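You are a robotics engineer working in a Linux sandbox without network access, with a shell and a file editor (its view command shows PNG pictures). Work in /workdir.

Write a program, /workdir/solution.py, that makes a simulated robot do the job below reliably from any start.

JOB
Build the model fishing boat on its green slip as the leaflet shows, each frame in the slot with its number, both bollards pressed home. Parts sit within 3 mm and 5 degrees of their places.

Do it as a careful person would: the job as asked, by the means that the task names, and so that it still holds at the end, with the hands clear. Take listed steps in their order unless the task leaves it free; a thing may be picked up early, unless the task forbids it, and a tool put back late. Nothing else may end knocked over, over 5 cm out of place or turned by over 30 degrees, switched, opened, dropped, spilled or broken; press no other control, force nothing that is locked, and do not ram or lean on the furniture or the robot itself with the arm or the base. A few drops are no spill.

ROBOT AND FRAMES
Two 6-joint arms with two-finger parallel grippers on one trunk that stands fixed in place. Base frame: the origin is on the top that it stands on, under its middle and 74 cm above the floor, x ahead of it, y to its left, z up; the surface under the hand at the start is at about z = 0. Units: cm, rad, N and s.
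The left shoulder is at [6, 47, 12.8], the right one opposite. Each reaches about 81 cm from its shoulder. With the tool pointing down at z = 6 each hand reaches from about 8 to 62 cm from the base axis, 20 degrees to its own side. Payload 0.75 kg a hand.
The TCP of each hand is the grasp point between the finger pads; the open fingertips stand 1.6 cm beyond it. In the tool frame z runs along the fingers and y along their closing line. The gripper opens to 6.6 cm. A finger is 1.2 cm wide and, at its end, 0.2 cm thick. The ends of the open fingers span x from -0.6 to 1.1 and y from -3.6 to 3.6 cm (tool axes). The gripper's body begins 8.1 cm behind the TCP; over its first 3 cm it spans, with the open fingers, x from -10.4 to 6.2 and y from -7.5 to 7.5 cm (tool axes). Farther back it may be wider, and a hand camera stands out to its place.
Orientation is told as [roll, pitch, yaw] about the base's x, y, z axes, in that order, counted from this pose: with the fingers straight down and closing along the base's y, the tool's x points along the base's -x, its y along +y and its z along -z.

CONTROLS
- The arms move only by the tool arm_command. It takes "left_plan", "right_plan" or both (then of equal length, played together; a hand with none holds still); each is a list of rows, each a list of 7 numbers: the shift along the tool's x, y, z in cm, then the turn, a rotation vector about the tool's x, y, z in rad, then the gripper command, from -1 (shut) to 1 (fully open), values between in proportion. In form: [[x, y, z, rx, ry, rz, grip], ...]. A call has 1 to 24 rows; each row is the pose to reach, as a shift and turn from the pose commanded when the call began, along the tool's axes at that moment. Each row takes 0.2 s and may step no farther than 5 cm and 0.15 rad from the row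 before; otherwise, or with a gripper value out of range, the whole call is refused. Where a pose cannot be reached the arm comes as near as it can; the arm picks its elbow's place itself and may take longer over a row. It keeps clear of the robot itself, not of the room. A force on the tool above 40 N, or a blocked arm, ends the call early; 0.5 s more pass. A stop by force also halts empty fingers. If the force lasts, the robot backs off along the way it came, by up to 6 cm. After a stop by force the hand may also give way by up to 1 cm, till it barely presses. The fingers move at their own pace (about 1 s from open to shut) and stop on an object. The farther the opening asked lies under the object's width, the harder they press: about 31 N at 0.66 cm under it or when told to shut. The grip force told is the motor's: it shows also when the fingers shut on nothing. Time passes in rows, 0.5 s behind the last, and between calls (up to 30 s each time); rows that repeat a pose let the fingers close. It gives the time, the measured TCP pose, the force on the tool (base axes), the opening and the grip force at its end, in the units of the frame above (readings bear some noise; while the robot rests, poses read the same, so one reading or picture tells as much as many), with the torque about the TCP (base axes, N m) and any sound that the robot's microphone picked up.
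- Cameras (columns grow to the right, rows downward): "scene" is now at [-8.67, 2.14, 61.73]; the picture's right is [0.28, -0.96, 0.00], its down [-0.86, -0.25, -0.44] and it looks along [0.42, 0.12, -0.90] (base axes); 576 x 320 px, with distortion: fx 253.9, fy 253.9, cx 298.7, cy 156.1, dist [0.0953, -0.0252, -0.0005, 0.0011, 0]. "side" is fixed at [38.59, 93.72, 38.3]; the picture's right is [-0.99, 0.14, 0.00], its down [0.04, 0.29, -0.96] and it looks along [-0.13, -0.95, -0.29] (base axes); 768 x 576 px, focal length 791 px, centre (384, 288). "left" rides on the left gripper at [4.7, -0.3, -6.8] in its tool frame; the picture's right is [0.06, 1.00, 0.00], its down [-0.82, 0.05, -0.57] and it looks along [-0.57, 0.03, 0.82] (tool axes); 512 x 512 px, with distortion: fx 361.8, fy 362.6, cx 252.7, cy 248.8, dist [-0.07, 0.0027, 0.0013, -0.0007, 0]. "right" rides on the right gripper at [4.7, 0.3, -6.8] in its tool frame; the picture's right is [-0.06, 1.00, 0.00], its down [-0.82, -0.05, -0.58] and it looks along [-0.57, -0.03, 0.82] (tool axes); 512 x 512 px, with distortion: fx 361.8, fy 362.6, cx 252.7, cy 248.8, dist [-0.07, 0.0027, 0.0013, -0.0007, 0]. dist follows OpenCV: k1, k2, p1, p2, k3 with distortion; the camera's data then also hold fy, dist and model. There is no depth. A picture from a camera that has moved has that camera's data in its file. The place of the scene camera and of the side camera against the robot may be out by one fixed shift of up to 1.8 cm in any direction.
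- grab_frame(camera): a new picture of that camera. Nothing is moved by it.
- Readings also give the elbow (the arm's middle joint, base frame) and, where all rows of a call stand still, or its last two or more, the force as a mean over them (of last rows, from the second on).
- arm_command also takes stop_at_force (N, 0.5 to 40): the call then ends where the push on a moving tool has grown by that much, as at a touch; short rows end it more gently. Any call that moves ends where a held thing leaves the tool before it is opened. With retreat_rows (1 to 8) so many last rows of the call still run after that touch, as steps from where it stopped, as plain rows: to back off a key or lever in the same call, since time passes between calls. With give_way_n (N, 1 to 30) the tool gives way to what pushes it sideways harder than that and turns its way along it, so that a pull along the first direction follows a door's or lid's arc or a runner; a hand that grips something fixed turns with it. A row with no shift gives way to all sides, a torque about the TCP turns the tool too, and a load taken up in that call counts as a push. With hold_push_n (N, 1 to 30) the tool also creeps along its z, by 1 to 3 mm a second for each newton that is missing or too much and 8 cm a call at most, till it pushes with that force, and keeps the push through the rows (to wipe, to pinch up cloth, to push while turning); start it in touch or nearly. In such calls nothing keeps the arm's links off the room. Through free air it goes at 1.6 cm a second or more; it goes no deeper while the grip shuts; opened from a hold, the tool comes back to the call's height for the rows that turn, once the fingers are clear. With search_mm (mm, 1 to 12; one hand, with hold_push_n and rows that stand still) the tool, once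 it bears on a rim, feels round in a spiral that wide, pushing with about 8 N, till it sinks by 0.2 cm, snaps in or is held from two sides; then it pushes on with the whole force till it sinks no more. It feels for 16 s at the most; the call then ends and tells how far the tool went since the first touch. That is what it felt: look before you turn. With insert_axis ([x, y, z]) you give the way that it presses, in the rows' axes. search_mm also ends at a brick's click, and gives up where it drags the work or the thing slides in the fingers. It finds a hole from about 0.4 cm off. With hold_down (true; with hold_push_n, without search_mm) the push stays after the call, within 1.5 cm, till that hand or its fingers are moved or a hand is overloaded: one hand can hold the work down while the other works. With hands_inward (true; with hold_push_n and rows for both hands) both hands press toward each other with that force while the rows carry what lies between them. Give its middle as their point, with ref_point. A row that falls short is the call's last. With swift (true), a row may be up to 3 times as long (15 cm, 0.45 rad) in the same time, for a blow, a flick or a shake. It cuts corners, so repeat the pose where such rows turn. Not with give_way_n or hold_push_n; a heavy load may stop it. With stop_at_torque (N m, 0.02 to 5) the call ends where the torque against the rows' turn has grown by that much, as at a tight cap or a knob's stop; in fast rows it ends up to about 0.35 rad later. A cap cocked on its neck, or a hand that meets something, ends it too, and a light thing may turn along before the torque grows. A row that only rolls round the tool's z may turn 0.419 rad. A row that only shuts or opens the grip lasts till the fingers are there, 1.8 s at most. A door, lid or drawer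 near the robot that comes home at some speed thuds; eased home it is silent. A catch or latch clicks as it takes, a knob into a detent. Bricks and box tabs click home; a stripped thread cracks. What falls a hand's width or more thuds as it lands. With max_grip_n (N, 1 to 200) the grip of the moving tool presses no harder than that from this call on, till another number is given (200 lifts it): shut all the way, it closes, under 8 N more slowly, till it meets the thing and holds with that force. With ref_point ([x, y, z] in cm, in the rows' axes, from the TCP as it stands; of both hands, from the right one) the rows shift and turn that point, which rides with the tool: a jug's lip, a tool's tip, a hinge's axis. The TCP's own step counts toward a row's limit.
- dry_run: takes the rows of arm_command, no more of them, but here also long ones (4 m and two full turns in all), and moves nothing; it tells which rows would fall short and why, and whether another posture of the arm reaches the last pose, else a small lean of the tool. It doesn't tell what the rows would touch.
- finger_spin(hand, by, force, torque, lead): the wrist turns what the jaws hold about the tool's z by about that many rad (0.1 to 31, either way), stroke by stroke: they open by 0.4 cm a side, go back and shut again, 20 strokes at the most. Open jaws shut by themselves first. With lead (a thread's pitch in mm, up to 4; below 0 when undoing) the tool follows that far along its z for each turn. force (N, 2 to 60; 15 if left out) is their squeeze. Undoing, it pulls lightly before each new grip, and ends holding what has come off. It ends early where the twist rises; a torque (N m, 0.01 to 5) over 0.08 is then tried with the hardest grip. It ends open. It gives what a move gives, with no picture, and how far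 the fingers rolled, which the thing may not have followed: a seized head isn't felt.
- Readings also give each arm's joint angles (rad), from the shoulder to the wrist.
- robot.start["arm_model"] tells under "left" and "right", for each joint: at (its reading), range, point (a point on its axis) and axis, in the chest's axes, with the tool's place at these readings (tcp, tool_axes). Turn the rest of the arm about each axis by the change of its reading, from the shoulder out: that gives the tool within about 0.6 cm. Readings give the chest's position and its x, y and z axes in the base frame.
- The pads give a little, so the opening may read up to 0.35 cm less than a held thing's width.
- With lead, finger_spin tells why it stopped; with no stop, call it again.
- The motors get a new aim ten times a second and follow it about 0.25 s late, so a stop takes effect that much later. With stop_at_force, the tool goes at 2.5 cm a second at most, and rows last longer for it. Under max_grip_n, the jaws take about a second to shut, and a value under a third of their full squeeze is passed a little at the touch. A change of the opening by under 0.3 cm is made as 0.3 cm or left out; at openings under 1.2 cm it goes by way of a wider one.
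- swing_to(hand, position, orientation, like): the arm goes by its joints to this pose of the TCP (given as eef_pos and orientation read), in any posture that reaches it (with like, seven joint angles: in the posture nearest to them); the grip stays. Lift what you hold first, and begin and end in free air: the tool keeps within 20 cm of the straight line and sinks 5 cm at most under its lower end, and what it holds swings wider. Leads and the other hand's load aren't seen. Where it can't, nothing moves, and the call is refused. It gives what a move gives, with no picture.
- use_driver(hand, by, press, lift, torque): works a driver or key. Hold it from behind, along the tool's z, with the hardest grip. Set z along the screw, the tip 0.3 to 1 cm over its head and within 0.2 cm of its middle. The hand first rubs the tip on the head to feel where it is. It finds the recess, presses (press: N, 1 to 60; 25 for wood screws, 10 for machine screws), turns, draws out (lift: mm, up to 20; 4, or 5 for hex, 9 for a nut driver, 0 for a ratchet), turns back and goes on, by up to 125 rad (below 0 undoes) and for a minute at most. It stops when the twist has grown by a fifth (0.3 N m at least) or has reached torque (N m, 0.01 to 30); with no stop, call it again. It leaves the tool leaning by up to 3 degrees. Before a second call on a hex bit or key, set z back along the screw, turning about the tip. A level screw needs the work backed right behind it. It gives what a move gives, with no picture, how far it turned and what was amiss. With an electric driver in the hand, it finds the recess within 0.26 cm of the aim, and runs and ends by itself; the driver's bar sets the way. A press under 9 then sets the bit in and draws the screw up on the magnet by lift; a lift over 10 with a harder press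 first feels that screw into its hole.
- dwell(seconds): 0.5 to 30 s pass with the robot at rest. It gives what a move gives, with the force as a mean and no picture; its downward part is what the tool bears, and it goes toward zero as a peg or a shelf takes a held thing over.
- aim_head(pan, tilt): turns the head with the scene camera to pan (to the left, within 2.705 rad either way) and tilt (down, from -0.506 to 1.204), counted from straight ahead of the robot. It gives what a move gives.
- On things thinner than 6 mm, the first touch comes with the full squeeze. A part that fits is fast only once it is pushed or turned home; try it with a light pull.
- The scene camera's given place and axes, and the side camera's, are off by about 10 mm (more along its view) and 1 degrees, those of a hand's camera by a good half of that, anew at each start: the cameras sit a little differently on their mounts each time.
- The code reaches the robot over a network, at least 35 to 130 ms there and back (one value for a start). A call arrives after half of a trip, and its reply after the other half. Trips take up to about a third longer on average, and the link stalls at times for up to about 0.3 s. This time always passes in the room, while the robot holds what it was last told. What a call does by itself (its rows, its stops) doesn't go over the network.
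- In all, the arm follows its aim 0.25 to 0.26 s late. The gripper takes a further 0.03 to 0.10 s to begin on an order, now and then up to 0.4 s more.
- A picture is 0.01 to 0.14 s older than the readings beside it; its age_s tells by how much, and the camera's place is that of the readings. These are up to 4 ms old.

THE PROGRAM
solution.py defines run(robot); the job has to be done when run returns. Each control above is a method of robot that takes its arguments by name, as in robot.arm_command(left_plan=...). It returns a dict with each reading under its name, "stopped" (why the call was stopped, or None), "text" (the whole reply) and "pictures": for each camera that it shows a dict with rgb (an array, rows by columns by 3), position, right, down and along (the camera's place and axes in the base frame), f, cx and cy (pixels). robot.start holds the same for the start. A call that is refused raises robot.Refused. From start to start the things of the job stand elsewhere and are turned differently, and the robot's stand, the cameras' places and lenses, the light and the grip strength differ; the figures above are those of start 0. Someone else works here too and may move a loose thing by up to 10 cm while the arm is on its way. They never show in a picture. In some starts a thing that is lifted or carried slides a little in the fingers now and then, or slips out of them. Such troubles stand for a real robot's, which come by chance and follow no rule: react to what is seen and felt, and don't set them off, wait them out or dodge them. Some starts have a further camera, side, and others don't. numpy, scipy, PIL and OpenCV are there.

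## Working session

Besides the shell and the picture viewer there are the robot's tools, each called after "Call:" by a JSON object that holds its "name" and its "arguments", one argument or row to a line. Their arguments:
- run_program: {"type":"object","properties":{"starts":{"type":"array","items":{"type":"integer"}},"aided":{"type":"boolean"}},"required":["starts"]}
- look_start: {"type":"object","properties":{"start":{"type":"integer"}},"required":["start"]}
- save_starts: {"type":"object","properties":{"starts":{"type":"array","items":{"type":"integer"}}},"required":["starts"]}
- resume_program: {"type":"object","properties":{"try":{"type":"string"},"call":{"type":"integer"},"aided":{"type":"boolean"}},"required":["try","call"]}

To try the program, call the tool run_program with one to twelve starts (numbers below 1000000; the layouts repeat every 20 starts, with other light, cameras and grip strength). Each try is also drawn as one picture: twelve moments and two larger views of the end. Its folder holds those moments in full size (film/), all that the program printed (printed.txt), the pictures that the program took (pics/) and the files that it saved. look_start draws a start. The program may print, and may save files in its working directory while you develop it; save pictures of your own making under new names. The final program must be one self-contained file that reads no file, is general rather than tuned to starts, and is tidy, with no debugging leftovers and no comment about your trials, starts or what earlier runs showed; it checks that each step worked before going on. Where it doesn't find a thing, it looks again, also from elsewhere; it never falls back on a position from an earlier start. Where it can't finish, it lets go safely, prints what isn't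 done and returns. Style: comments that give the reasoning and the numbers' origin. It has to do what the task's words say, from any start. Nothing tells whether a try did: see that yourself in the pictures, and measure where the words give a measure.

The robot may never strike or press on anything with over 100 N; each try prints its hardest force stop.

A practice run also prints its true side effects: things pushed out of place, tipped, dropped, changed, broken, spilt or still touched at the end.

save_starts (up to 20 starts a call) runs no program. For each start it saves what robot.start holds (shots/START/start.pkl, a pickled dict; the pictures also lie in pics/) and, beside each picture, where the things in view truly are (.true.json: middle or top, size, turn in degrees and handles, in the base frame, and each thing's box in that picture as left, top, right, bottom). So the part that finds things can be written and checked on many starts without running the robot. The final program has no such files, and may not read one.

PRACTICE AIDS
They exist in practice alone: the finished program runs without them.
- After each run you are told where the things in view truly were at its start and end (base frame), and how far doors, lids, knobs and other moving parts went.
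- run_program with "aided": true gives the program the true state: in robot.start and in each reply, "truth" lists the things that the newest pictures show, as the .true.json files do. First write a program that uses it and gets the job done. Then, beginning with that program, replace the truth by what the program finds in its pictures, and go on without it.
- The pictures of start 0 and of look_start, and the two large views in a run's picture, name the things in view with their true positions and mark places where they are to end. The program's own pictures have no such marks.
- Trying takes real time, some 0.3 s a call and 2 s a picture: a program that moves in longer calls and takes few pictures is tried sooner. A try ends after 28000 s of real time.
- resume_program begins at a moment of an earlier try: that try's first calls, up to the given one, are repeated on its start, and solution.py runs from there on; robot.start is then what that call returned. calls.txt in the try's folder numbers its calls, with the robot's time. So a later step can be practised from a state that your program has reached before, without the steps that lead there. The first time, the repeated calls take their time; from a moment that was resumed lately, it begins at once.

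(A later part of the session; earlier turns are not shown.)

```bash
cd /workdir && ls && wc -l src/*.py && df -h . | tail -1 && cat src/job.py
```

```text
__pycache__
base0.py
batch.py
crop.py
dfit.py
dims.json
dshow.py
dv.py
e1.py
f1.py
f2.py
ffit.py
fit.py
full.py
g1.py
g2.py
g3.py
hys.py
kfit.py
lg.py
mock.py
mont.py
o
off.py
old
ortho.py
ov.py
pics
pr.py
runs
s1.py
s2.py
s3.py
sfm.py
sfm2.py
shape.py
shots
show.py
solution.py
src
start0
t1.py
t10.py
t11.py
t2.py
t3.py
t4.py
t5.py
t6.py
t7.py
t8.py
t9.py
v
w1.py
w2.py
w3.py
w4.py
zoom.py
   135 src/arm.py
   325 src/belief.py
    66 src/dev.py
   192 src/find.py
   110 src/grasp.py
   486 src/job.py
   148 src/kin.py
   164 src/kit.py
   140 src/mesh.py
   136 src/room.py
   253 src/scout.py
   225 src/sight.py
  2380 total
/dev/vda        252G  9.7G   72G  12% /
from contextlib import suppress
from scout import *

# ---- The job ----

# From a part's middle to the farthest place where it meets its seat.
REACH = dict(keel=(0, 8.8, 0), frame=(0.5, 0, 0), stringer=(0, 8.8, 0), deck=(0, 16, 0), wheelhouse=(2, 2.6, 0),
             hatch=(1.6, 1.8, 0), roof=(2, 2.6, 0), funnel=(0, 0, 0), bollard=(0, 0, 0), mast=(0, 0, 0))
ON_TOP = ('hatch', 'funnel', 'roof', 'bollard 1', 'bollard 2', 'tall mast', 'short mast')
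SHUT = 0.15                      # fingers that read less than this hold nothing; the thinnest part is 0.5 cm
PASSING, LAYING = 3.0, 9.0       # the costs of passing a part to the other hand, and of laying it down to take it anew


def ends(name):
    return np.outer((1, -1), REACH[kind(name)])


def fmt(d):
    return '%s mm %s deg' % ((np.array(d[:3]) * 10).round(1), np.degrees(d[3:]).round(1))


class Builder(Scout):
    """Takes the parts and fits them, one hand working and the other watching."""

    def __init__(self, robot):
        super().__init__(robot)
        self.last, self.done = {}, []

    def seat(self, name):
        """Where a part belongs, given where the part that carries it lies."""
        mate, place, _ = JOINTS[name]
        return self.belief.pose(mate) @ pose(place)

    def misfit(self, name):
        """How far a part is from its seat: the shift (cm) where it meets it, and its turn (degrees)."""
        offs = inv(self.seat(name)) @ self.belief.pose(name) @ turns(name)
        turn = np.linalg.norm(rotvec(offs), axis=1)
        off = offs[turn.argmin()]
        turn = np.arccos(min(off[2, 2], 1)) if is_round(name) else turn.min()
        return np.linalg.norm(apply(off, ends(name)) - ends(name), axis=1).max(), np.degrees(turn)

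    def seated(self, name):
        """Whether a part is in its seat. The job allows 0.3 cm and 5 degrees; a bollard stands 0.13 cm proud at first."""
        if self.belief.holder.get(name, 'left') in HANDS:
            return False
        shift, turn = self.misfit(name)
        return shift < 0.3 and turn < 8 if kind(name) == 'bollard' else shift < 0.2 and turn < 4

    # Choosing hands and grasps

    def rise(self, name):
        """How far a part must go straight up to be clear of its seat."""
        return EZ * (JOINTS[name][2][0] + 1.6)

    def lift(self, name):
        """How far a part must go straight up to be clear of what it lies in; a rack is at most 1.8 cm deep."""
        return EZ * max(3.5, self.rise(name)[2] * (self.misfit(name)[0] < 4))

    def costs(self, hand, name, places, G, widths, rise):
        """For each of these places of a part and each of these grasps, the cost of taking or leaving it so."""
        tools = (np.array(places)[:, None] @ G).reshape(-1, 4, 4)
        cost = ease(self.belief, self.room(hand, [name], []), tools, np.tile(widths, len(places)), rise)
        return cost.reshape(len(places), len(G))

    def seat_costs(self, hand, name, G, widths):
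        """The cost of putting a part in its seat with each grasp, for each way round."""
        return self.costs(hand, name, self.seat(name) @ turns(name), G, widths, self.rise(name))

    def put_costs(self, name):
        """For each hand, the cost of putting a part in its seat with each of its grasps."""
        G, widths, _ = grasps(name)
        # For a round part, the grasps that differ only by a turn about its axis cost the same.
        kinds, back = np.unique(twins(name) if is_round(name) else np.arange(len(G)), return_inverse=True)
        return {hand: self.seat_costs(hand, name, G[kinds], widths[kinds]).min(0)[back] for hand in HANDS}

    def passing(self, name, put, giver, width):
        """The cost of each grasp for a hand that takes a part from the other's grasp and puts it in its seat."""
        G, widths, extra = grasps(name)
        cost, k = put + extra, np.isfinite(put)
        cost[k] += PASSING + crowding(giver, width, G[k], widths[k])
        return cost

    def plan(self, name):
        """The hand and grasp with which a part is best taken from where it lies."""
        G, widths, extra = grasps(name)
        put = self.put_costs(name)
        take = {hand: self.costs(hand, name, [self.belief.pose(name)], G, widths, self.lift(name))[0] + extra for hand in HANDS}
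        totals = {hand: take[hand] + put[hand].clip(max=LAYING) for hand in HANDS}
        if min(total.min() for total in totals.values()) > 6:
            for hand in HANDS:
                for k in np.argsort(take[hand])[:min(np.isfinite(take[hand]).sum(), 30)]:
                    onward = self.passing(name, put[other(hand)], G[k], widths[k]).min()
                    totals[hand][k] = min(totals[hand][k], take[hand][k] + onward)
        hand = min(totals, key=lambda hand: totals[hand].min())
        k = totals[hand].argmin()
        if not np.isfinite(totals[hand][k]):
            raise Trouble('neither hand can get at it')
        debug('plan', name, hand, totals[hand][k].round(2), 'put', put[hand][k].round(2), apply(G[k], TIP).round(1), G[k][:3, 2].round(2), G[k][:3, 0].round(2))
        return hand, G[k], widths[k]

    # Taking

    def expect(self, hand, name):
        if belied(self.look(hand), name):
            raise Trouble('it is not where it was')

    def take(self, hand, name, G, width):
        b, arm = self.belief, self.arms[hand]
        giver = b.holder[name] if b.holder[name] in HANDS else None
        tools = np.array([b.pose(name) @ G @ pose((0, 0, z)) for z in (-3, -1.5, 0)])
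        room, lift = self.room(hand, [name], None if giver else []), self.lift(name)
        opening = next((w for w in width + np.array([2.6, 1.9]) if room.clearance(b.solve(hand, tools), w).min() > 0.4), width + SPARE)
        if not giver:
            self.rest(other(hand))
        arm.jaws(min(opening, WIDEST))
        self.travel(hand, b.solve(hand, tools[0]))
        self.expect(hand, name)
        arm.slide(b.pose(name) @ G @ pose((0, 0, -1.2)))
        self.expect(hand, name)
        arm.slide(b.pose(name) @ G)
        debug('at grasp', fmt(difference(b.pose(name) @ G, b.tool(hand))))
        before = b.holder[name]
        b.hand_over(name, hand)
        arm.shut(25)
        debug('width', b.width[hand], arm.reply[hand + '_finger_force'])
        # The pads give, so the opening reads up to 0.35 cm less than the part's width.
        if not max(width - 0.45, 0.2) < b.width[hand] < width + 0.25:
            b.hand_over(name, before)
            arm.jaws(min(opening, WIDEST))
            raise Trouble('the fingers did not shut on it')
        # The fingers bring the part to their middle.
        b.loosen(name, (0.05, 0.15, 0.05), (0.03, 0.02, 0.03), b.tool(hand) @ pose(TIP))
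        if giver:
            self.arms[giver].jaws(b.width[giver] + SPARE)
            self.arms[giver].slide(b.tool(giver) @ pose((0, 0, -4)), 1.0)
        else:
            arm.slide(pose(lift) @ b.tool(hand), 0.8)
        self.expect(hand, name)
        debug('in hand', fmt(difference(G, inv(b.value[name]))))

    def offer(self, hand, name, G):
        """Holds a part where the other hand can take it by the grasp G, if there is such a place."""
        b, rng = self.belief, self.belief.rng
        n = 6000
        places = np.tile(np.eye(4), (n, 1, 1))
        places[:, :3, :3] = Rot.random(n, random_state=rng).as_matrix()
        places[:, :3, 3] = rng.uniform((-3, -14, 18), (14, 14, 26), (n, 3))
        tools = {hand: places @ inv(b.value[name]), other(hand): places @ G}
        q = {h: b.solve(h, tools[h]) for h in HANDS}
        back = b.solve(other(hand), tools[other(hand)] @ BACK)
        cost = sum(0.3 / slack(x).clip(1e-3) + 0.15 * (x[:, 3] ** 2 + 0.3 * x[:, 5] ** 2) for x in (*q.values(), back))
        for k in np.argsort(cost)[:20]:
            mine = self.room(hand, partner=[]).clearance(q[hand][k:k + 1], b.width[hand], self.load(hand), 3)
            theirs = self.room(other(hand), [name], [q[hand][k]]).clearance(np.array([q[other(hand)][k], back[k]]), 2.0)
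            if cost[k] < 15 and mine.min() > 2.9 and theirs.min() > 0.5:
                self.rest(other(hand))
                self.travel(hand, q[hand][k])
                return True
        return False

    def pass_on(self, hand, name):
        """Passes a part to the other hand, if that can then put it in its seat."""
        b, taker = self.belief, other(hand)
        G, widths, _ = grasps(name)
        cost = self.passing(name, self.put_costs(name)[taker], inv(b.value[name]), b.width[hand])
        for k in np.argsort(cost)[:4]:
            if cost[k] < 12 and self.offer(hand, name, G[k]):
                debug('pass', name, cost[k].round(2))
                self.take(taker, name, G[k], widths[k])
                return True
        return False

    def lay_down(self, hand):
        """Lays a held part on free ground, if possible so that a hand can take it from there to its seat."""
        b, arm, rng, n = self.belief, self.arms[hand], self.belief.rng, 4000
        name = b.held(hand)
        mesh, grip = MESHES[name], inv(b.value[name])
        # The last way to lay it is as it hangs from the fingers, though it may then fall over.
        ways = [rest @ turn for rest in resting(name) for turn in turns(name)] + [grounded(mesh, -grip[:3, 2])]
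        ways = np.array([T for T in ways if (T @ grip)[2, 2] < -0.6])
        way = rng.integers(len(ways), size=n)
        places = np.tile(np.eye(4), (n, 1, 1))
        places[:, :3, :3] = Rot.from_rotvec(rng.uniform(-np.pi, np.pi, (n, 1)) * EZ).as_matrix()
        places[:, :2, 3] = rng.uniform((-14, -30), (20, 30), (n, 2))
        places[:, 2, 3] = floor(places[:, :2, 3])
        places = places @ ways[way]
        points = apply(places, cloud(mesh, max(COARSE, mesh.radius / 6)))
        room = self.room(hand, partner=[])
        free = (room.coarse.query(points + 2 * EZ, distance_upper_bound=2)[0].min(1) > 1.9) & (np.ptp(floor(points[..., :2]), axis=1) == 0)
        free &= room.coarse.query(places[:, :3, 3] + 4 * EZ, distance_upper_bound=4)[0] > 3.5
        places, way = places[free][:400], way[free][:400]
        cost = self.costs(hand, name, pose(0.15 * EZ) @ places, grip[None], np.array([b.width[hand]]), 3.5 * EZ)[:, 0]
        cost += 5 * (way == len(ways) - 1)
        best = np.argsort(cost)[:min(np.isfinite(cost).sum(), 60)]
        if not len(best):
            raise Trouble('there is no place to lay it down')
        G, widths, extra = grasps(name)
        onward = np.full(len(best), LAYING)
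        for taker, put in self.put_costs(name).items():
            k = np.isfinite(put)
            if k.any():
                onward = np.minimum(onward, (self.costs(taker, name, places[best], G[k], widths[k], 3.5 * EZ) + (put + extra)[k]).min(1))
        place = places[best[(cost[best] + onward).argmin()]]
        debug('lay', name, place[:3, 3].round(1), place[2, :3].round(2), (cost[best] + onward).min().round(2))
        self.rest(other(hand))
        self.travel(hand, b.solve(hand, pose(3.5 * EZ) @ place @ grip))
        for height in (1.2, 0.05):
            self.look(hand)
            arm.slide(pose(height * EZ) @ place @ inv(b.value[name]), 0.5)
        self.release(hand, name, 'board')

    # Putting

    def best_seat(self, hand, name):
        """The turn of its seat in which a held part is best put down, or None if this grasp cannot do it."""
        b = self.belief
        cost = self.seat_costs(hand, name, inv(b.value[name])[None], np.array([b.width[hand] - 0.3]))[:, 0]
        return turns(name)[cost.argmin()] if np.isfinite(cost.min()) else None

    def sway(self, name, belief):
        """How uncertain (cm) the places where a part meets its seat are, mainly sideways."""
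        return max(np.linalg.norm(belief.doubt(name, JOINTS[name][0], end) * (1, 1, 0.3, 1, 1, 0))
                   for end in apply(belief.pose(name), ends(name)))

    def make_way(self, eye, name, way):
        """The free hand leaves if it is near these joint angles of the other arm."""
        if self.room(eye, [name], way).clearance(self.belief.angles(eye)[None], WIDEST, None, 3)[0] < 2.9:
            self.rest(eye)

    def watch(self, eye, name, way):
        """The free hand looks at a part, clear of the other arm's way, till the part's place against its seat is sure."""
        b = self.belief
        self.arms[eye].jaws(WIDEST)
        # Seen from above, a pin that leans looks like one that has sunk.
        where = ((11, 24), (5, 32)) if kind(name) in ('bollard', 'mast') else ((13, 24), (8, 70))
        for _ in range(3):
            # A view that can tell the part's place all by itself is wanted, since the part may slip later on.
            later = b.copy()
            later.loosen(name, 0.05, 0.01)
            point = apply(b.pose(name), (0, 0, -0.8 * (b.holder[name] in HANDS)))
            self.travel(eye, self.viewpoint(eye, point, lambda seen: self.sway(name, seen), later, *where, way))
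            self.expect(eye, name)
            debug('  sway %.2f' % (10 * self.sway(name, b)))
            if self.sway(name, b) < 0.05:
                break

    def put(self, hand, name, turn):
        """Lowers a held part into its seat, rim by rim, under the eye of the other hand."""
        b, arm, eye = self.belief, self.arms[hand], other(hand)
        mate, _, rims = JOINTS[name]
        long, pin = max(REACH[kind(name)]) > 5, kind(name) in ('bollard', 'mast')
        near = 0.07 if long else 0.04 if pin else 0.05

        def place(height):
            return self.seat(name) @ turn @ pose((0, 0, height))

        def tool(height):
            return place(height) @ inv(b.value[name])

        def off(T):
            """How far the ends of the part are beside those of the pose T, and how high above them."""
            d = apply(inv(T) @ b.pose(name), ends(name)) - ends(name)
            debug('      off', (d * 10).round(1).tolist(), arm.reply[hand + '_contact_force'], 'grip', fmt(difference(inv(grip), inv(b.value[name]))))
            return np.linalg.norm(d[:, :2], axis=1).max(), d[:, 2].max()

        def look():
            for camera in (hand, eye) if pin else (eye,):
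                self.expect(camera, name)

        def sink(height):
            """Lowers the part to this height, or presses with about 1 N for each missing mm; tells where it has got."""
            depth = off(place(height))[1]
            if long or depth > 1.1:
                arm.slide(tool(height), 0.3, False)
            else:
                arm.lower(b.pose(name)[:3, 3], depth)
            b.loosen(name, 0.03, 0.01, b.tool(hand) @ pose(TIP))
            look()
            return off(place(0))[1]

        def enter(rim, aside):
            arm.slide(tool(rim + 0.35), 0.3)
            for _ in range(3):
                arm.align(apply(b.value[name], ends(name)), apply(aside @ place(rim + 0.35), ends(name)), near)
                look()
                if off(aside @ place(0))[0] < 1.5 * near:
                    break
            return sink(rim - 0.5) < rim - 0.25

        way = b.solve(hand, np.array([tool(rims[0] + 4.5), tool(rims[0] + 1.6), tool(0), tool(0) @ BACK]))
        way = way[int(slack(way[0]) < 0.1 or np.abs(way[0] - way[1]).max() > 0.5):]
        self.make_way(eye, name, way)
        self.travel(hand, way[0])
        self.expect(hand, name)
        grip = b.value[name]
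        arm.slide(tool(rims[0] + 1.6))
        self.watch(eye, name, way[-3:])
        for rim in rims:
            # If it is held up where it should fit, it is tried 0.7 mm to each side.
            for aside in (np.zeros(3), np.zeros(3), EX, EY, -EX, -EY):
                if enter(rim, pose(0.07 * aside)):
                    break
                arm.slide(pose(1.4 * EZ) @ b.tool(hand), 0.3, False)
                self.expect(hand, name)
                look()
                if np.linalg.norm(rotvec(inv(grip) @ b.value[name])) > 0.12:
                    raise Trouble('it has turned in the fingers')
            else:
                raise Trouble('it does not go in')
        if not any(sink(-depth) < 0.25 for depth in ((0.1,) if kind(name) == 'bollard' else (0.3, 0.7))):
            raise Trouble('it does not go down')
        self.release(hand, name, mate)
        self.look(eye)
        self.look(hand)
        debug('seated', name, fmt(difference(self.seat(name) @ turn, b.pose(name))), b.doubt(name, mate).round(3))

    def release(self, hand, name, holder):
        b, arm = self.belief, self.arms[hand]
        # The arm first stops pushing, or it would spring forward as the fingers open.
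        arm.slide(b.tool(hand), learn=False)
        b.hand_over(name, holder)
        arm.jaws(min(b.width[hand] + SPARE, WIDEST))
        b.loosen(name, 0.05, 0.015)
        arm.slide(b.tool(hand) @ BACK, 1.0)

    def press(self, name):
        """Presses a bollard home with the shut fingertips, while the other hand watches it sink."""
        b = self.belief
        head = MESHES[name].V[:, 2].max() * EZ
        G = np.array([pose(head - R @ TIP, R) for R in (axes(-EZ, rot(EZ * angle) @ EY) for angle in AROUND)])
        costs = np.array([self.costs(hand, name, [self.seat(name)], G, np.zeros(len(G)), 3 * EZ)[0] for hand in HANDS])
        if not np.isfinite(costs.min()):
            raise Trouble('neither hand can press it')
        which, k = np.unravel_index(costs.argmin(), costs.shape)
        hand, eye, arm = HANDS[which], HANDS[1 - which], self.arms[HANDS[which]]

        def tool(height):
            return self.seat(name) @ pose(height * EZ) @ G[k]

        def proud():
            b.loosen(name, (0.005, 0.005, 0.05), 0.005)
            b.loosen('keel', 0.02, 0.003)
            self.expect(eye, name)
            return apply(inv(self.seat(name)) @ b.pose(name), head / 2)[2] - head[2] / 2

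        way = b.solve(hand, np.array([tool(3), tool(0)]))
        self.make_way(eye, name, way)
        arm.jaws(0)
        self.travel(hand, way[0])
        self.expect(hand, name)
        self.watch(eye, name, way)
        arm.slide(tool(0.6), 0.3)
        for _ in range(2):
            self.look(eye)
            arm.align(TIP[None], apply(self.seat(name), [head + 0.5 * EZ]), 0.07)
        # Each step adds about 3.5 N. A push fit takes up to 25 N, friction hides some more, and the arm stops at 40 N.
        pad = self.seat(name)
        for _ in range(16):
            arm.lower(b.middle(name), 0.3)
            force = arm.reply[hand + '_contact_force']
            height = proud()
            debug('      press', fmt(difference(self.seat(name), b.pose(name))), 'pad', fmt(difference(pad, self.seat(name))), force, 'tip', (apply(inv(self.seat(name)) @ b.tool(hand), TIP) * 10).round(1))
            if force[2] > (28 if height > 0.02 else 20) or np.linalg.norm(force) > 33:
                break
            if np.linalg.norm(apply(b.tool(hand), TIP) - apply(b.pose(name), head)) > 0.7:
                raise Trouble('the fingertips have slid off it')
        arm.slide(tool(3), 0.5, False)
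        if proud() > 0.08:
            raise Trouble('it does not go home')
        debug('      pressed', fmt(difference(self.seat(name), b.pose(name))), 'pad', fmt(difference(pad, self.seat(name))))

    def fit(self, name):
        """Brings a part to its seat from wherever it is, in as many grasps as that takes."""
        b = self.belief
        for _ in range(8):
            if name not in b.holder:
                raise Trouble('it is nowhere to be seen')
            if self.seated(name):
                return self.press(name) if kind(name) == 'bollard' else None
            hand = b.holder[name] if b.holder[name] in HANDS else None
            turn = hand and self.best_seat(hand, name)
            if turn is not None:
                self.put(hand, name, turn)
            elif not hand:
                taker, G, width = self.plan(name)
                self.take(taker, name, G, width)
            elif not self.pass_on(hand, name):
                self.lay_down(hand)
                self.check(name)
        raise Trouble('no grasp leads to its place')

    # When things go wrong

    def back_off(self, hand):
        """Takes a hand out of a tight place: an empty one the way that it came in, a loaded one straight up."""
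        b, arm = self.belief, self.arms[hand]
        name = b.held(hand)
        if not name and arm.grip == -1 and b.width[hand] > SHUT:
            arm.jaws(min(b.width[hand] + SPARE, WIDEST))
        if self.room(hand).clearance(b.angles(hand)[None], b.width[hand], self.load(hand), 1.5)[0] < 1.4:
            for T in [pose(self.lift(name)) @ b.tool(hand)] if name else [b.tool(hand) @ BACK, pose(3 * EZ) @ b.tool(hand)]:
                with suppress(Trouble):
                    return arm.slide(T, 0.6, False)

    def withdraw(self):
        """Brings both arms to rest, the empty ones first, and makes sure of what they were last told."""
        b = self.belief
        hands = sorted(HANDS, key=lambda hand: bool(b.held(hand)))
        for hand in hands:
            self.back_off(hand)
        for hand in hands + hands:
            with suppress(Trouble):
                self.rest(hand)
        for hand in hands:
            self.rest(hand)
            self.arms[hand].swing(REST)

    def recover(self, name):
        """After a step has failed: gets the arms into free air and finds out where the part is."""
        b = self.belief
        self.arms['left'].note(self.robot.dwell(seconds=1.5))
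        if name in b.holder:
            self.last[name] = b.middle(name)
            if b.holder[name] in HANDS and b.width[b.holder[name]] < SHUT:
                print(f'The {name} has left the fingers.')
                b.forget(name)
        self.withdraw()
        hand = b.holder.get(name)
        if hand in HANDS:
            for scale in (0.3, 1.0, 2.0):
                b.slip(name, scale)
                if not belied(self.look(hand), name):
                    break
        elif hand:
            self.check(name)
        else:
            self.seek([name], self.last.get(name, BEYOND_BOW), 10)

    def persist(self, name):
        """Fits a part, and tries again after each mishap; tells whether it is in its place."""
        for attempt in range(7):
            try:
                if attempt:
                    self.recover(name)
                self.fit(name)
                return True
            except (Trouble, self.robot.Refused) as trouble:
                print(f'{name}: {trouble}')
        return False

    def review(self):
        """Looks the finished boat over, and returns the parts that are not in their places."""
        b, doubtful = self.belief, set()
        for name in ('bollard 1', 'hatch', 'roof', 'bollard 2'):
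            for part in JOINTS:
                b.loosen(part, 0.02, 0.005)
            support = self.inspect(name, distances=(20, 30), dips=(20, 60))
            doubtful |= {part for part in ON_TOP if belied(support, part)}
        for name in doubtful:
            self.check(name)
        debug('review', doubtful, {name: np.round(self.misfit(name), 2).tolist() for name in b.holder})
        return [name for name in JOINTS if not self.seated(name)]

    def build(self):
        self.begin()
        for name in JOINTS:
            if not self.persist(name):
                return
            self.done.append(name)
        for _ in range(3):
            amiss = self.review()
            self.done = [name for name in JOINTS if name not in amiss]
            # What carries other parts cannot be taken out again.
            if not [self.persist(name) for name in amiss if name in ON_TOP]:
                break

    def stand_down(self):
        """Lays down whatever is still held, and takes both hands clear."""
        for hand in HANDS:
            with suppress(Trouble, self.robot.Refused):
                if self.belief.held(hand):
                    self.withdraw()
                    self.lay_down(hand)
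        for _ in range(2):
            with suppress(Trouble, self.robot.Refused):
                return self.withdraw()
```

```bash
cd /workdir && cat src/arm.py src/dev.py full.py
```

```text
from room import *

# ---- Moving the arms ----

SOME_JOINTS = np.arange(1, 64)[:, None] >> np.arange(6) & 1          # every choice of one or more joints


class Trouble(Exception):
    """A step did not go as planned."""


class Arm:
    """Drives one arm by its joint angles, since that is where sag and friction act."""

    # From moves in free air (rad): how far each joint hangs under its full load, and trails when it has moved.
    SAG = np.array([0, -0.027, -0.008, -0.012, -0.010, 0])
    DRAG = np.array([0.004, 0.009, 0.006, 0.0025, 0.002, 0.004])

    def __init__(self, robot, belief, hand):
        self.robot, self.belief, self.hand = robot, belief, hand
        self.aim, self.grip, self.reply = belief.q[hand], 1.0, robot.start
        self.trim, self.pull = np.zeros(6), np.zeros(6)

    def note(self, reply):
        self.reply = reply
        for hand in HANDS:
            self.belief.read(hand, joints(reply, hand), reply[hand + '_width'])

    def aims(self, way):
        """The commands that lead the joints from where they are along these true angles."""
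        way = np.array(way)
        moves = np.diff(np.vstack([self.belief.angles(self.hand), way]), axis=0)
        self.pull, aims = np.zeros(6), []
        for q, move in zip(way, moves):
            self.pull = (self.pull + move / 0.004).clip(-1, 1)
            q = q - self.belief.error(self.hand, q)
            aims.append(q + self.SAG * Belief.load(self.hand, q) + self.DRAG * self.pull + self.trim)
        return aims

    def swing(self, q):
        """Goes to these joint readings by an absolute command, so that the commanded pose is known afterwards."""
        T = fk(self.hand, q)
        turn = Rot.from_matrix(T[:3, :3] @ np.diag([-1.0, 1, -1])).as_euler('xyz')
        self.note(self.robot.swing_to(hand=self.hand, position=T[:3, 3].tolist(), orientation=turn.tolist(),
                                      like=np.insert(q, 2, 0).tolist()))
        self.aim, self.trim = q, np.zeros(6)

    def play(self, aims, **options):
        """Plays one row for each aim."""
        for k in range(0, len(aims), 24):
            T = fk(self.hand, self.aim)
            rows = [difference(T, fk(self.hand, q)).tolist() + [self.grip] for q in aims[k:k + 24]]
            self.note(self.robot.arm_command(**{self.hand + '_plan': rows}, **options))
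            self.aim = aims[k + len(rows) - 1]
            q = self.belief.q[self.hand]
            if self.reply['stopped'] or np.linalg.norm((self.aim - q) * LEVER) > 6:
                debug('STOP', self.aim.round(2), q.round(2), self.reply.get('text', '')[:400])
                self.aim, self.pull = q, np.zeros(6)
                raise Trouble(f"the {self.hand} arm stopped short: {self.reply['stopped']}")

    def follow(self, way, step):
        """Moves along a close chain of true joint angles, by about step (cm) a row, easing in and out."""
        chain = np.array([self.aim] + self.aims(way))
        T = fk(self.hand, chain)
        length = np.maximum(np.linalg.norm(np.diff(T[:, :3, 3], axis=0), axis=1) / step,
                            np.linalg.norm(rotvec(inv(T[:-1]) @ T[1:]), axis=1) / min(0.05 * step, 0.12))
        length = np.r_[0, np.cumsum(length + 1e-9)]
        count = int(length[-1]) + 3
        pace = np.minimum(np.minimum(np.arange(1, count + 1), np.arange(count, 0, -1)), 2)
        at = np.cumsum(pace) / pace.sum() * length[-1]
        self.play(list(np.column_stack([np.interp(at, length, column) for column in chain.T])))

    def line(self, T):
        """True joint angles along the straight line from where the tool is to T."""
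        start = self.belief.tool(self.hand)
        step = difference(start, T)
        count = int(np.linalg.norm(step * (1, 1, 1, 10, 10, 10)) / 0.3) + 1
        way = self.belief.solve(self.hand, np.array([start @ nudge(step * (k + 1) / count) for k in range(count)]))
        if np.abs(np.diff(np.vstack([self.belief.angles(self.hand), way]), axis=0)).max() > 0.3:
            raise Trouble(f'the {self.hand} arm cannot go straight there')
        return way

    def slide(self, T, step=0.6, learn=True):
        """A straight move. In free air, what it misses by goes into the next command."""
        way = self.line(T)
        moved = np.abs(way[-1] - self.belief.angles(self.hand)) > 0.004
        self.follow(way, step)
        if learn:
            self.trim += (0.6 * np.where(moved, 1, 0.5) * (way[-1] - self.belief.angles(self.hand))).clip(-0.006, 0.006)

    def inch(self, step):
        """Turns some joints a little. The others are eased to the middle of their dead bands, where they stick."""
        pull, self.pull = self.pull, np.sign(step)
        aim = self.aim + self.DRAG * (self.pull - pull) * (1, 1, 1, 0, 0, 1)
        count = int(np.linalg.norm(step * LEVER) / 0.25) + 1
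        # The wrist follows a small turn only with the next shift of the tool, so the shoulder rocks in its dead band.
        rock = np.eye(6)[1] * 0.006 * (-self.pull[1] or 1)
        self.play([aim + step * (k + 1) / count for k in range(count)] + [aim + step + rock, aim + step])

    def levers(self, point):
        """How a point that rides with the tool moves for a radian of each joint."""
        twists = adjoint(self.belief.value['stand']) @ joint_twists(self.hand, self.belief.angles(self.hand))
        return twists[:3] - skew(point) @ twists[3:]

    def align(self, points, goals, near):
        """Brings points of the tool's frame to within near of their goals sideways, and 4 times that in height.

        A joint sticks and slips, and lands about 2 mrad off; so each try turns only the joints that are worth it."""
        weights = np.array([1, 1, 0.25])
        for _ in range(15):
            P = apply(self.belief.tool(self.hand), points)
            miss = (goals - P) * weights
            if np.linalg.norm(miss, axis=1).max() < near:
                break
            J = np.concatenate([self.levers(p) * weights[:, None] for p in P] + [2 * np.eye(6)]) * SOME_JOINTS[:, None]
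            wanted = np.r_[miss.ravel(), np.zeros(6)]
            steps = np.linalg.pinv(J) @ wanted * SOME_JOINTS
            left = np.einsum('nij,nj->ni', J, steps) - wanted
            step = steps[((left ** 2).sum(1) + (0.002 ** 2 * J ** 2).sum((1, 2))).argmin()]
            self.inch(step)

    def lower(self, point, depth):
        """Lowers a point by the shoulder alone. That is about as high as the deck, so the point goes straight down."""
        self.inch(np.eye(6)[1] * depth / -self.levers(point)[2, 1])

    def jaws(self, opening):
        grip = float(np.clip(2 * opening / WIDEST - 1, -1, 1))
        if grip != self.grip:
            self.grip = grip
            self.play([self.aim] * 2)

    def shut(self, force):
        self.grip = -1.0
        self.play([self.aim], max_grip_n=force)
        self.play([self.aim] * 2)
import os
os.environ['OMP_NUM_THREADS']='1'; os.environ['OPENBLAS_NUM_THREADS']='1'
import sys,pickle,time
sys.path.insert(0,'/workdir/src'); sys.path.insert(0,'/workdir')
from job import *
from dv import overlay
import arm as _arm
def _setstate(b,st):
    b.__dict__.update(st); b.holder={k:v or 'board' for k,v in b.holder.items()}
Belief.__setstate__=_setstate
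class Spy:
    """counts calls, so that a run can be resumed"""
    def __init__(s,robot): s._r=robot; s.n=0; s.start=robot.start; s.Refused=robot.Refused
    def __getattr__(s,k):
        f=getattr(s._r,k)
        def g(**kw):
            s.n+=1; return f(**kw)
        return g
class Dev(Builder):
    def __init__(s,robot):
        super().__init__(Spy(robot)); s.k=0; s.tag=''; os.makedirs('o',exist_ok=True)
    def shoot(s,hand):
        b=s.belief; reply=s.robot.grab_frame(camera=hand); before=b.copy(); data=reply['pictures'][hand]; s.lens[hand]=Picture(data)
        sup=b.see(s.lens[hand],hand)
        im=overlay(s.lens[hand],*b.seen); cv2.putText(im,f'{s.k} {hand} {s.tag}',(8,28),0,.9,(0,255,255),2); cv2.imwrite(f'o/{s.k:03d}.jpg',im)
        if hasattr(before,'seen'): del before.seen
        pickle.dump((dict(data),hand,before),open(f'o/{s.k:03d}.pkl','wb'))
        A=pose([0,0,10]); d=difference(before.camera(hand)@A,b.camera(hand)@A)
        print(f'  [{s.k} {hand[0]} {s.tag}] jump %.1f'%(np.linalg.norm(d[:3])*10),' '.join('%s:%.2f/%d'%(n,x,c) for n,(x,c) in sup.items() if (x<.55 and c>15) or b.holder.get(n) in HANDS))
        s.k+=1; return sup
    def begin(s):
        super().begin(); print('BEGUN %.0f'%time.process_time(),s.belief.value['stand'][:2,3].round(1)); s.save('found')
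    def persist(s,name):
        s.tag=name; ok=super().persist(name); print('DONE' if ok else 'FAILED',name,np.round(s.misfit(name),2) if name in s.belief.holder else '','cpu %.0f'%time.process_time(),flush=True); s.save(name.replace(' ','')); s.tag=''; return ok
    def recover(s,name):
        s.nrec=getattr(s,'nrec',0)+1; print('RECOVER',name); s.save('trouble%d'%s.nrec); return super().recover(name)
    def save(s,name):
        r=s.robot
        st={k:v for k,v in s.__dict__.items() if k not in('robot','arms')}
        pickle.dump((st,{h:{k:v for k,v in a.__dict__.items() if k not in('robot','belief')} for h,a in s.arms.items()},r.n),open(f'ck_{name}.pkl','wb')); print('CHECKPOINT',name,'call',r.n,flush=True)
    @classmethod
    def restore(cls,robot,path):
        s=cls.__new__(cls); s.last={}; s.done=[]; st,arms,n=pickle.load(open(path,'rb')); s.__dict__.update(st); s.robot=Spy(robot); s.robot.n=n; s.arms={}
        for h in HANDS:
            a=Arm.__new__(Arm); a.pull=np.zeros(6); a.__dict__.update(arms[h]); a.robot=s.robot; a.belief=s.belief; s.arms[h]=a
        os.makedirs('o',exist_ok=True); return s
def show(s,name,views):
    """holds a part up to the other camera; views are (point, direction of sight, distance) in the part's frame"""
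    b=s.belief; h=b.holder[name]; e=other(h); s.arms[e].jaws(WIDEST); tag=s.tag; s.tag='show '+name
    for P,v,d in views:
        for up in (EZ,-EZ,EX,EY,-EX,-EY):
            if abs(unit(v)@up)>.9: continue
            C=pose(np.array(P)-unit(v)*d,axes(v,up)); G=C@inv(b.value[e+' mount'])
            if not np.isfinite(crowding(inv(b.value[name]),b.width[h],np.array([G]),[5.4])[0]): continue
            try:
                if not s.offer(h,name,G): continue
                s.travel(e,b.solve(e,b.pose(name)@G)); s.look(e); print('SHOWN',name,s.k-1); break
            except Trouble as x: print('show',x)
    s.tag=tag
VIEWS=dict(frame=[((0,0,2.4),EY,14),((0,0,1.5),(0,-1,.8),13)],stringer=[((0,8,0),(1,0,.1),12),((0,-8,0),(.5,.5,1),12)],deck=[((0,-9,0),(.2,0,1),20),((0,12,0),(1,0,.3),14)],
 wheelhouse=[((0,0,0),(.3,.2,1),13),((0,0,1),(0,1,.05),14)],hatch=[((0,0,0),(.5,.3,1),12),((0,0,.5),(0,1,0),13),((0,0,.5),(1,0,0),13)],roof=[((0,0,0),(.5,.3,1),13),((0,0,.5),(0,1,0),14)],
 funnel=[((0,0,0),(.3,.2,1),11),((0,0,1),(1,0,0),11)],bollard=[((0,0,.6),(1,0,0),10.5),((0,0,.6),(0,1,0),10.5)],mast=[((0,0,1),(1,0,0),11),((0,0,1),(0,1,0),11)])
class Show(Dev):
    def best_seat(s,hand,name):
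        if name not in s.__dict__.setdefault('shown',[]): s.shown.append(name); show(s,name,VIEWS[kind(name)])
        return super().best_seat(hand,name)
import sys; sys.path.insert(0,'/workdir/src')
from dev import *
def run(robot):
  try:
    s=Dev(robot)
    try: s.build()
    except (Trouble,robot.Refused) as e: print('GIVE UP',e)
    s.stand_down(); print('NOT DONE',[n for n in JOINTS if n not in s.done])
  except Exception:
    import traceback; traceback.print_exc(file=sys.stdout)
  finally: print(' '*3200)
```

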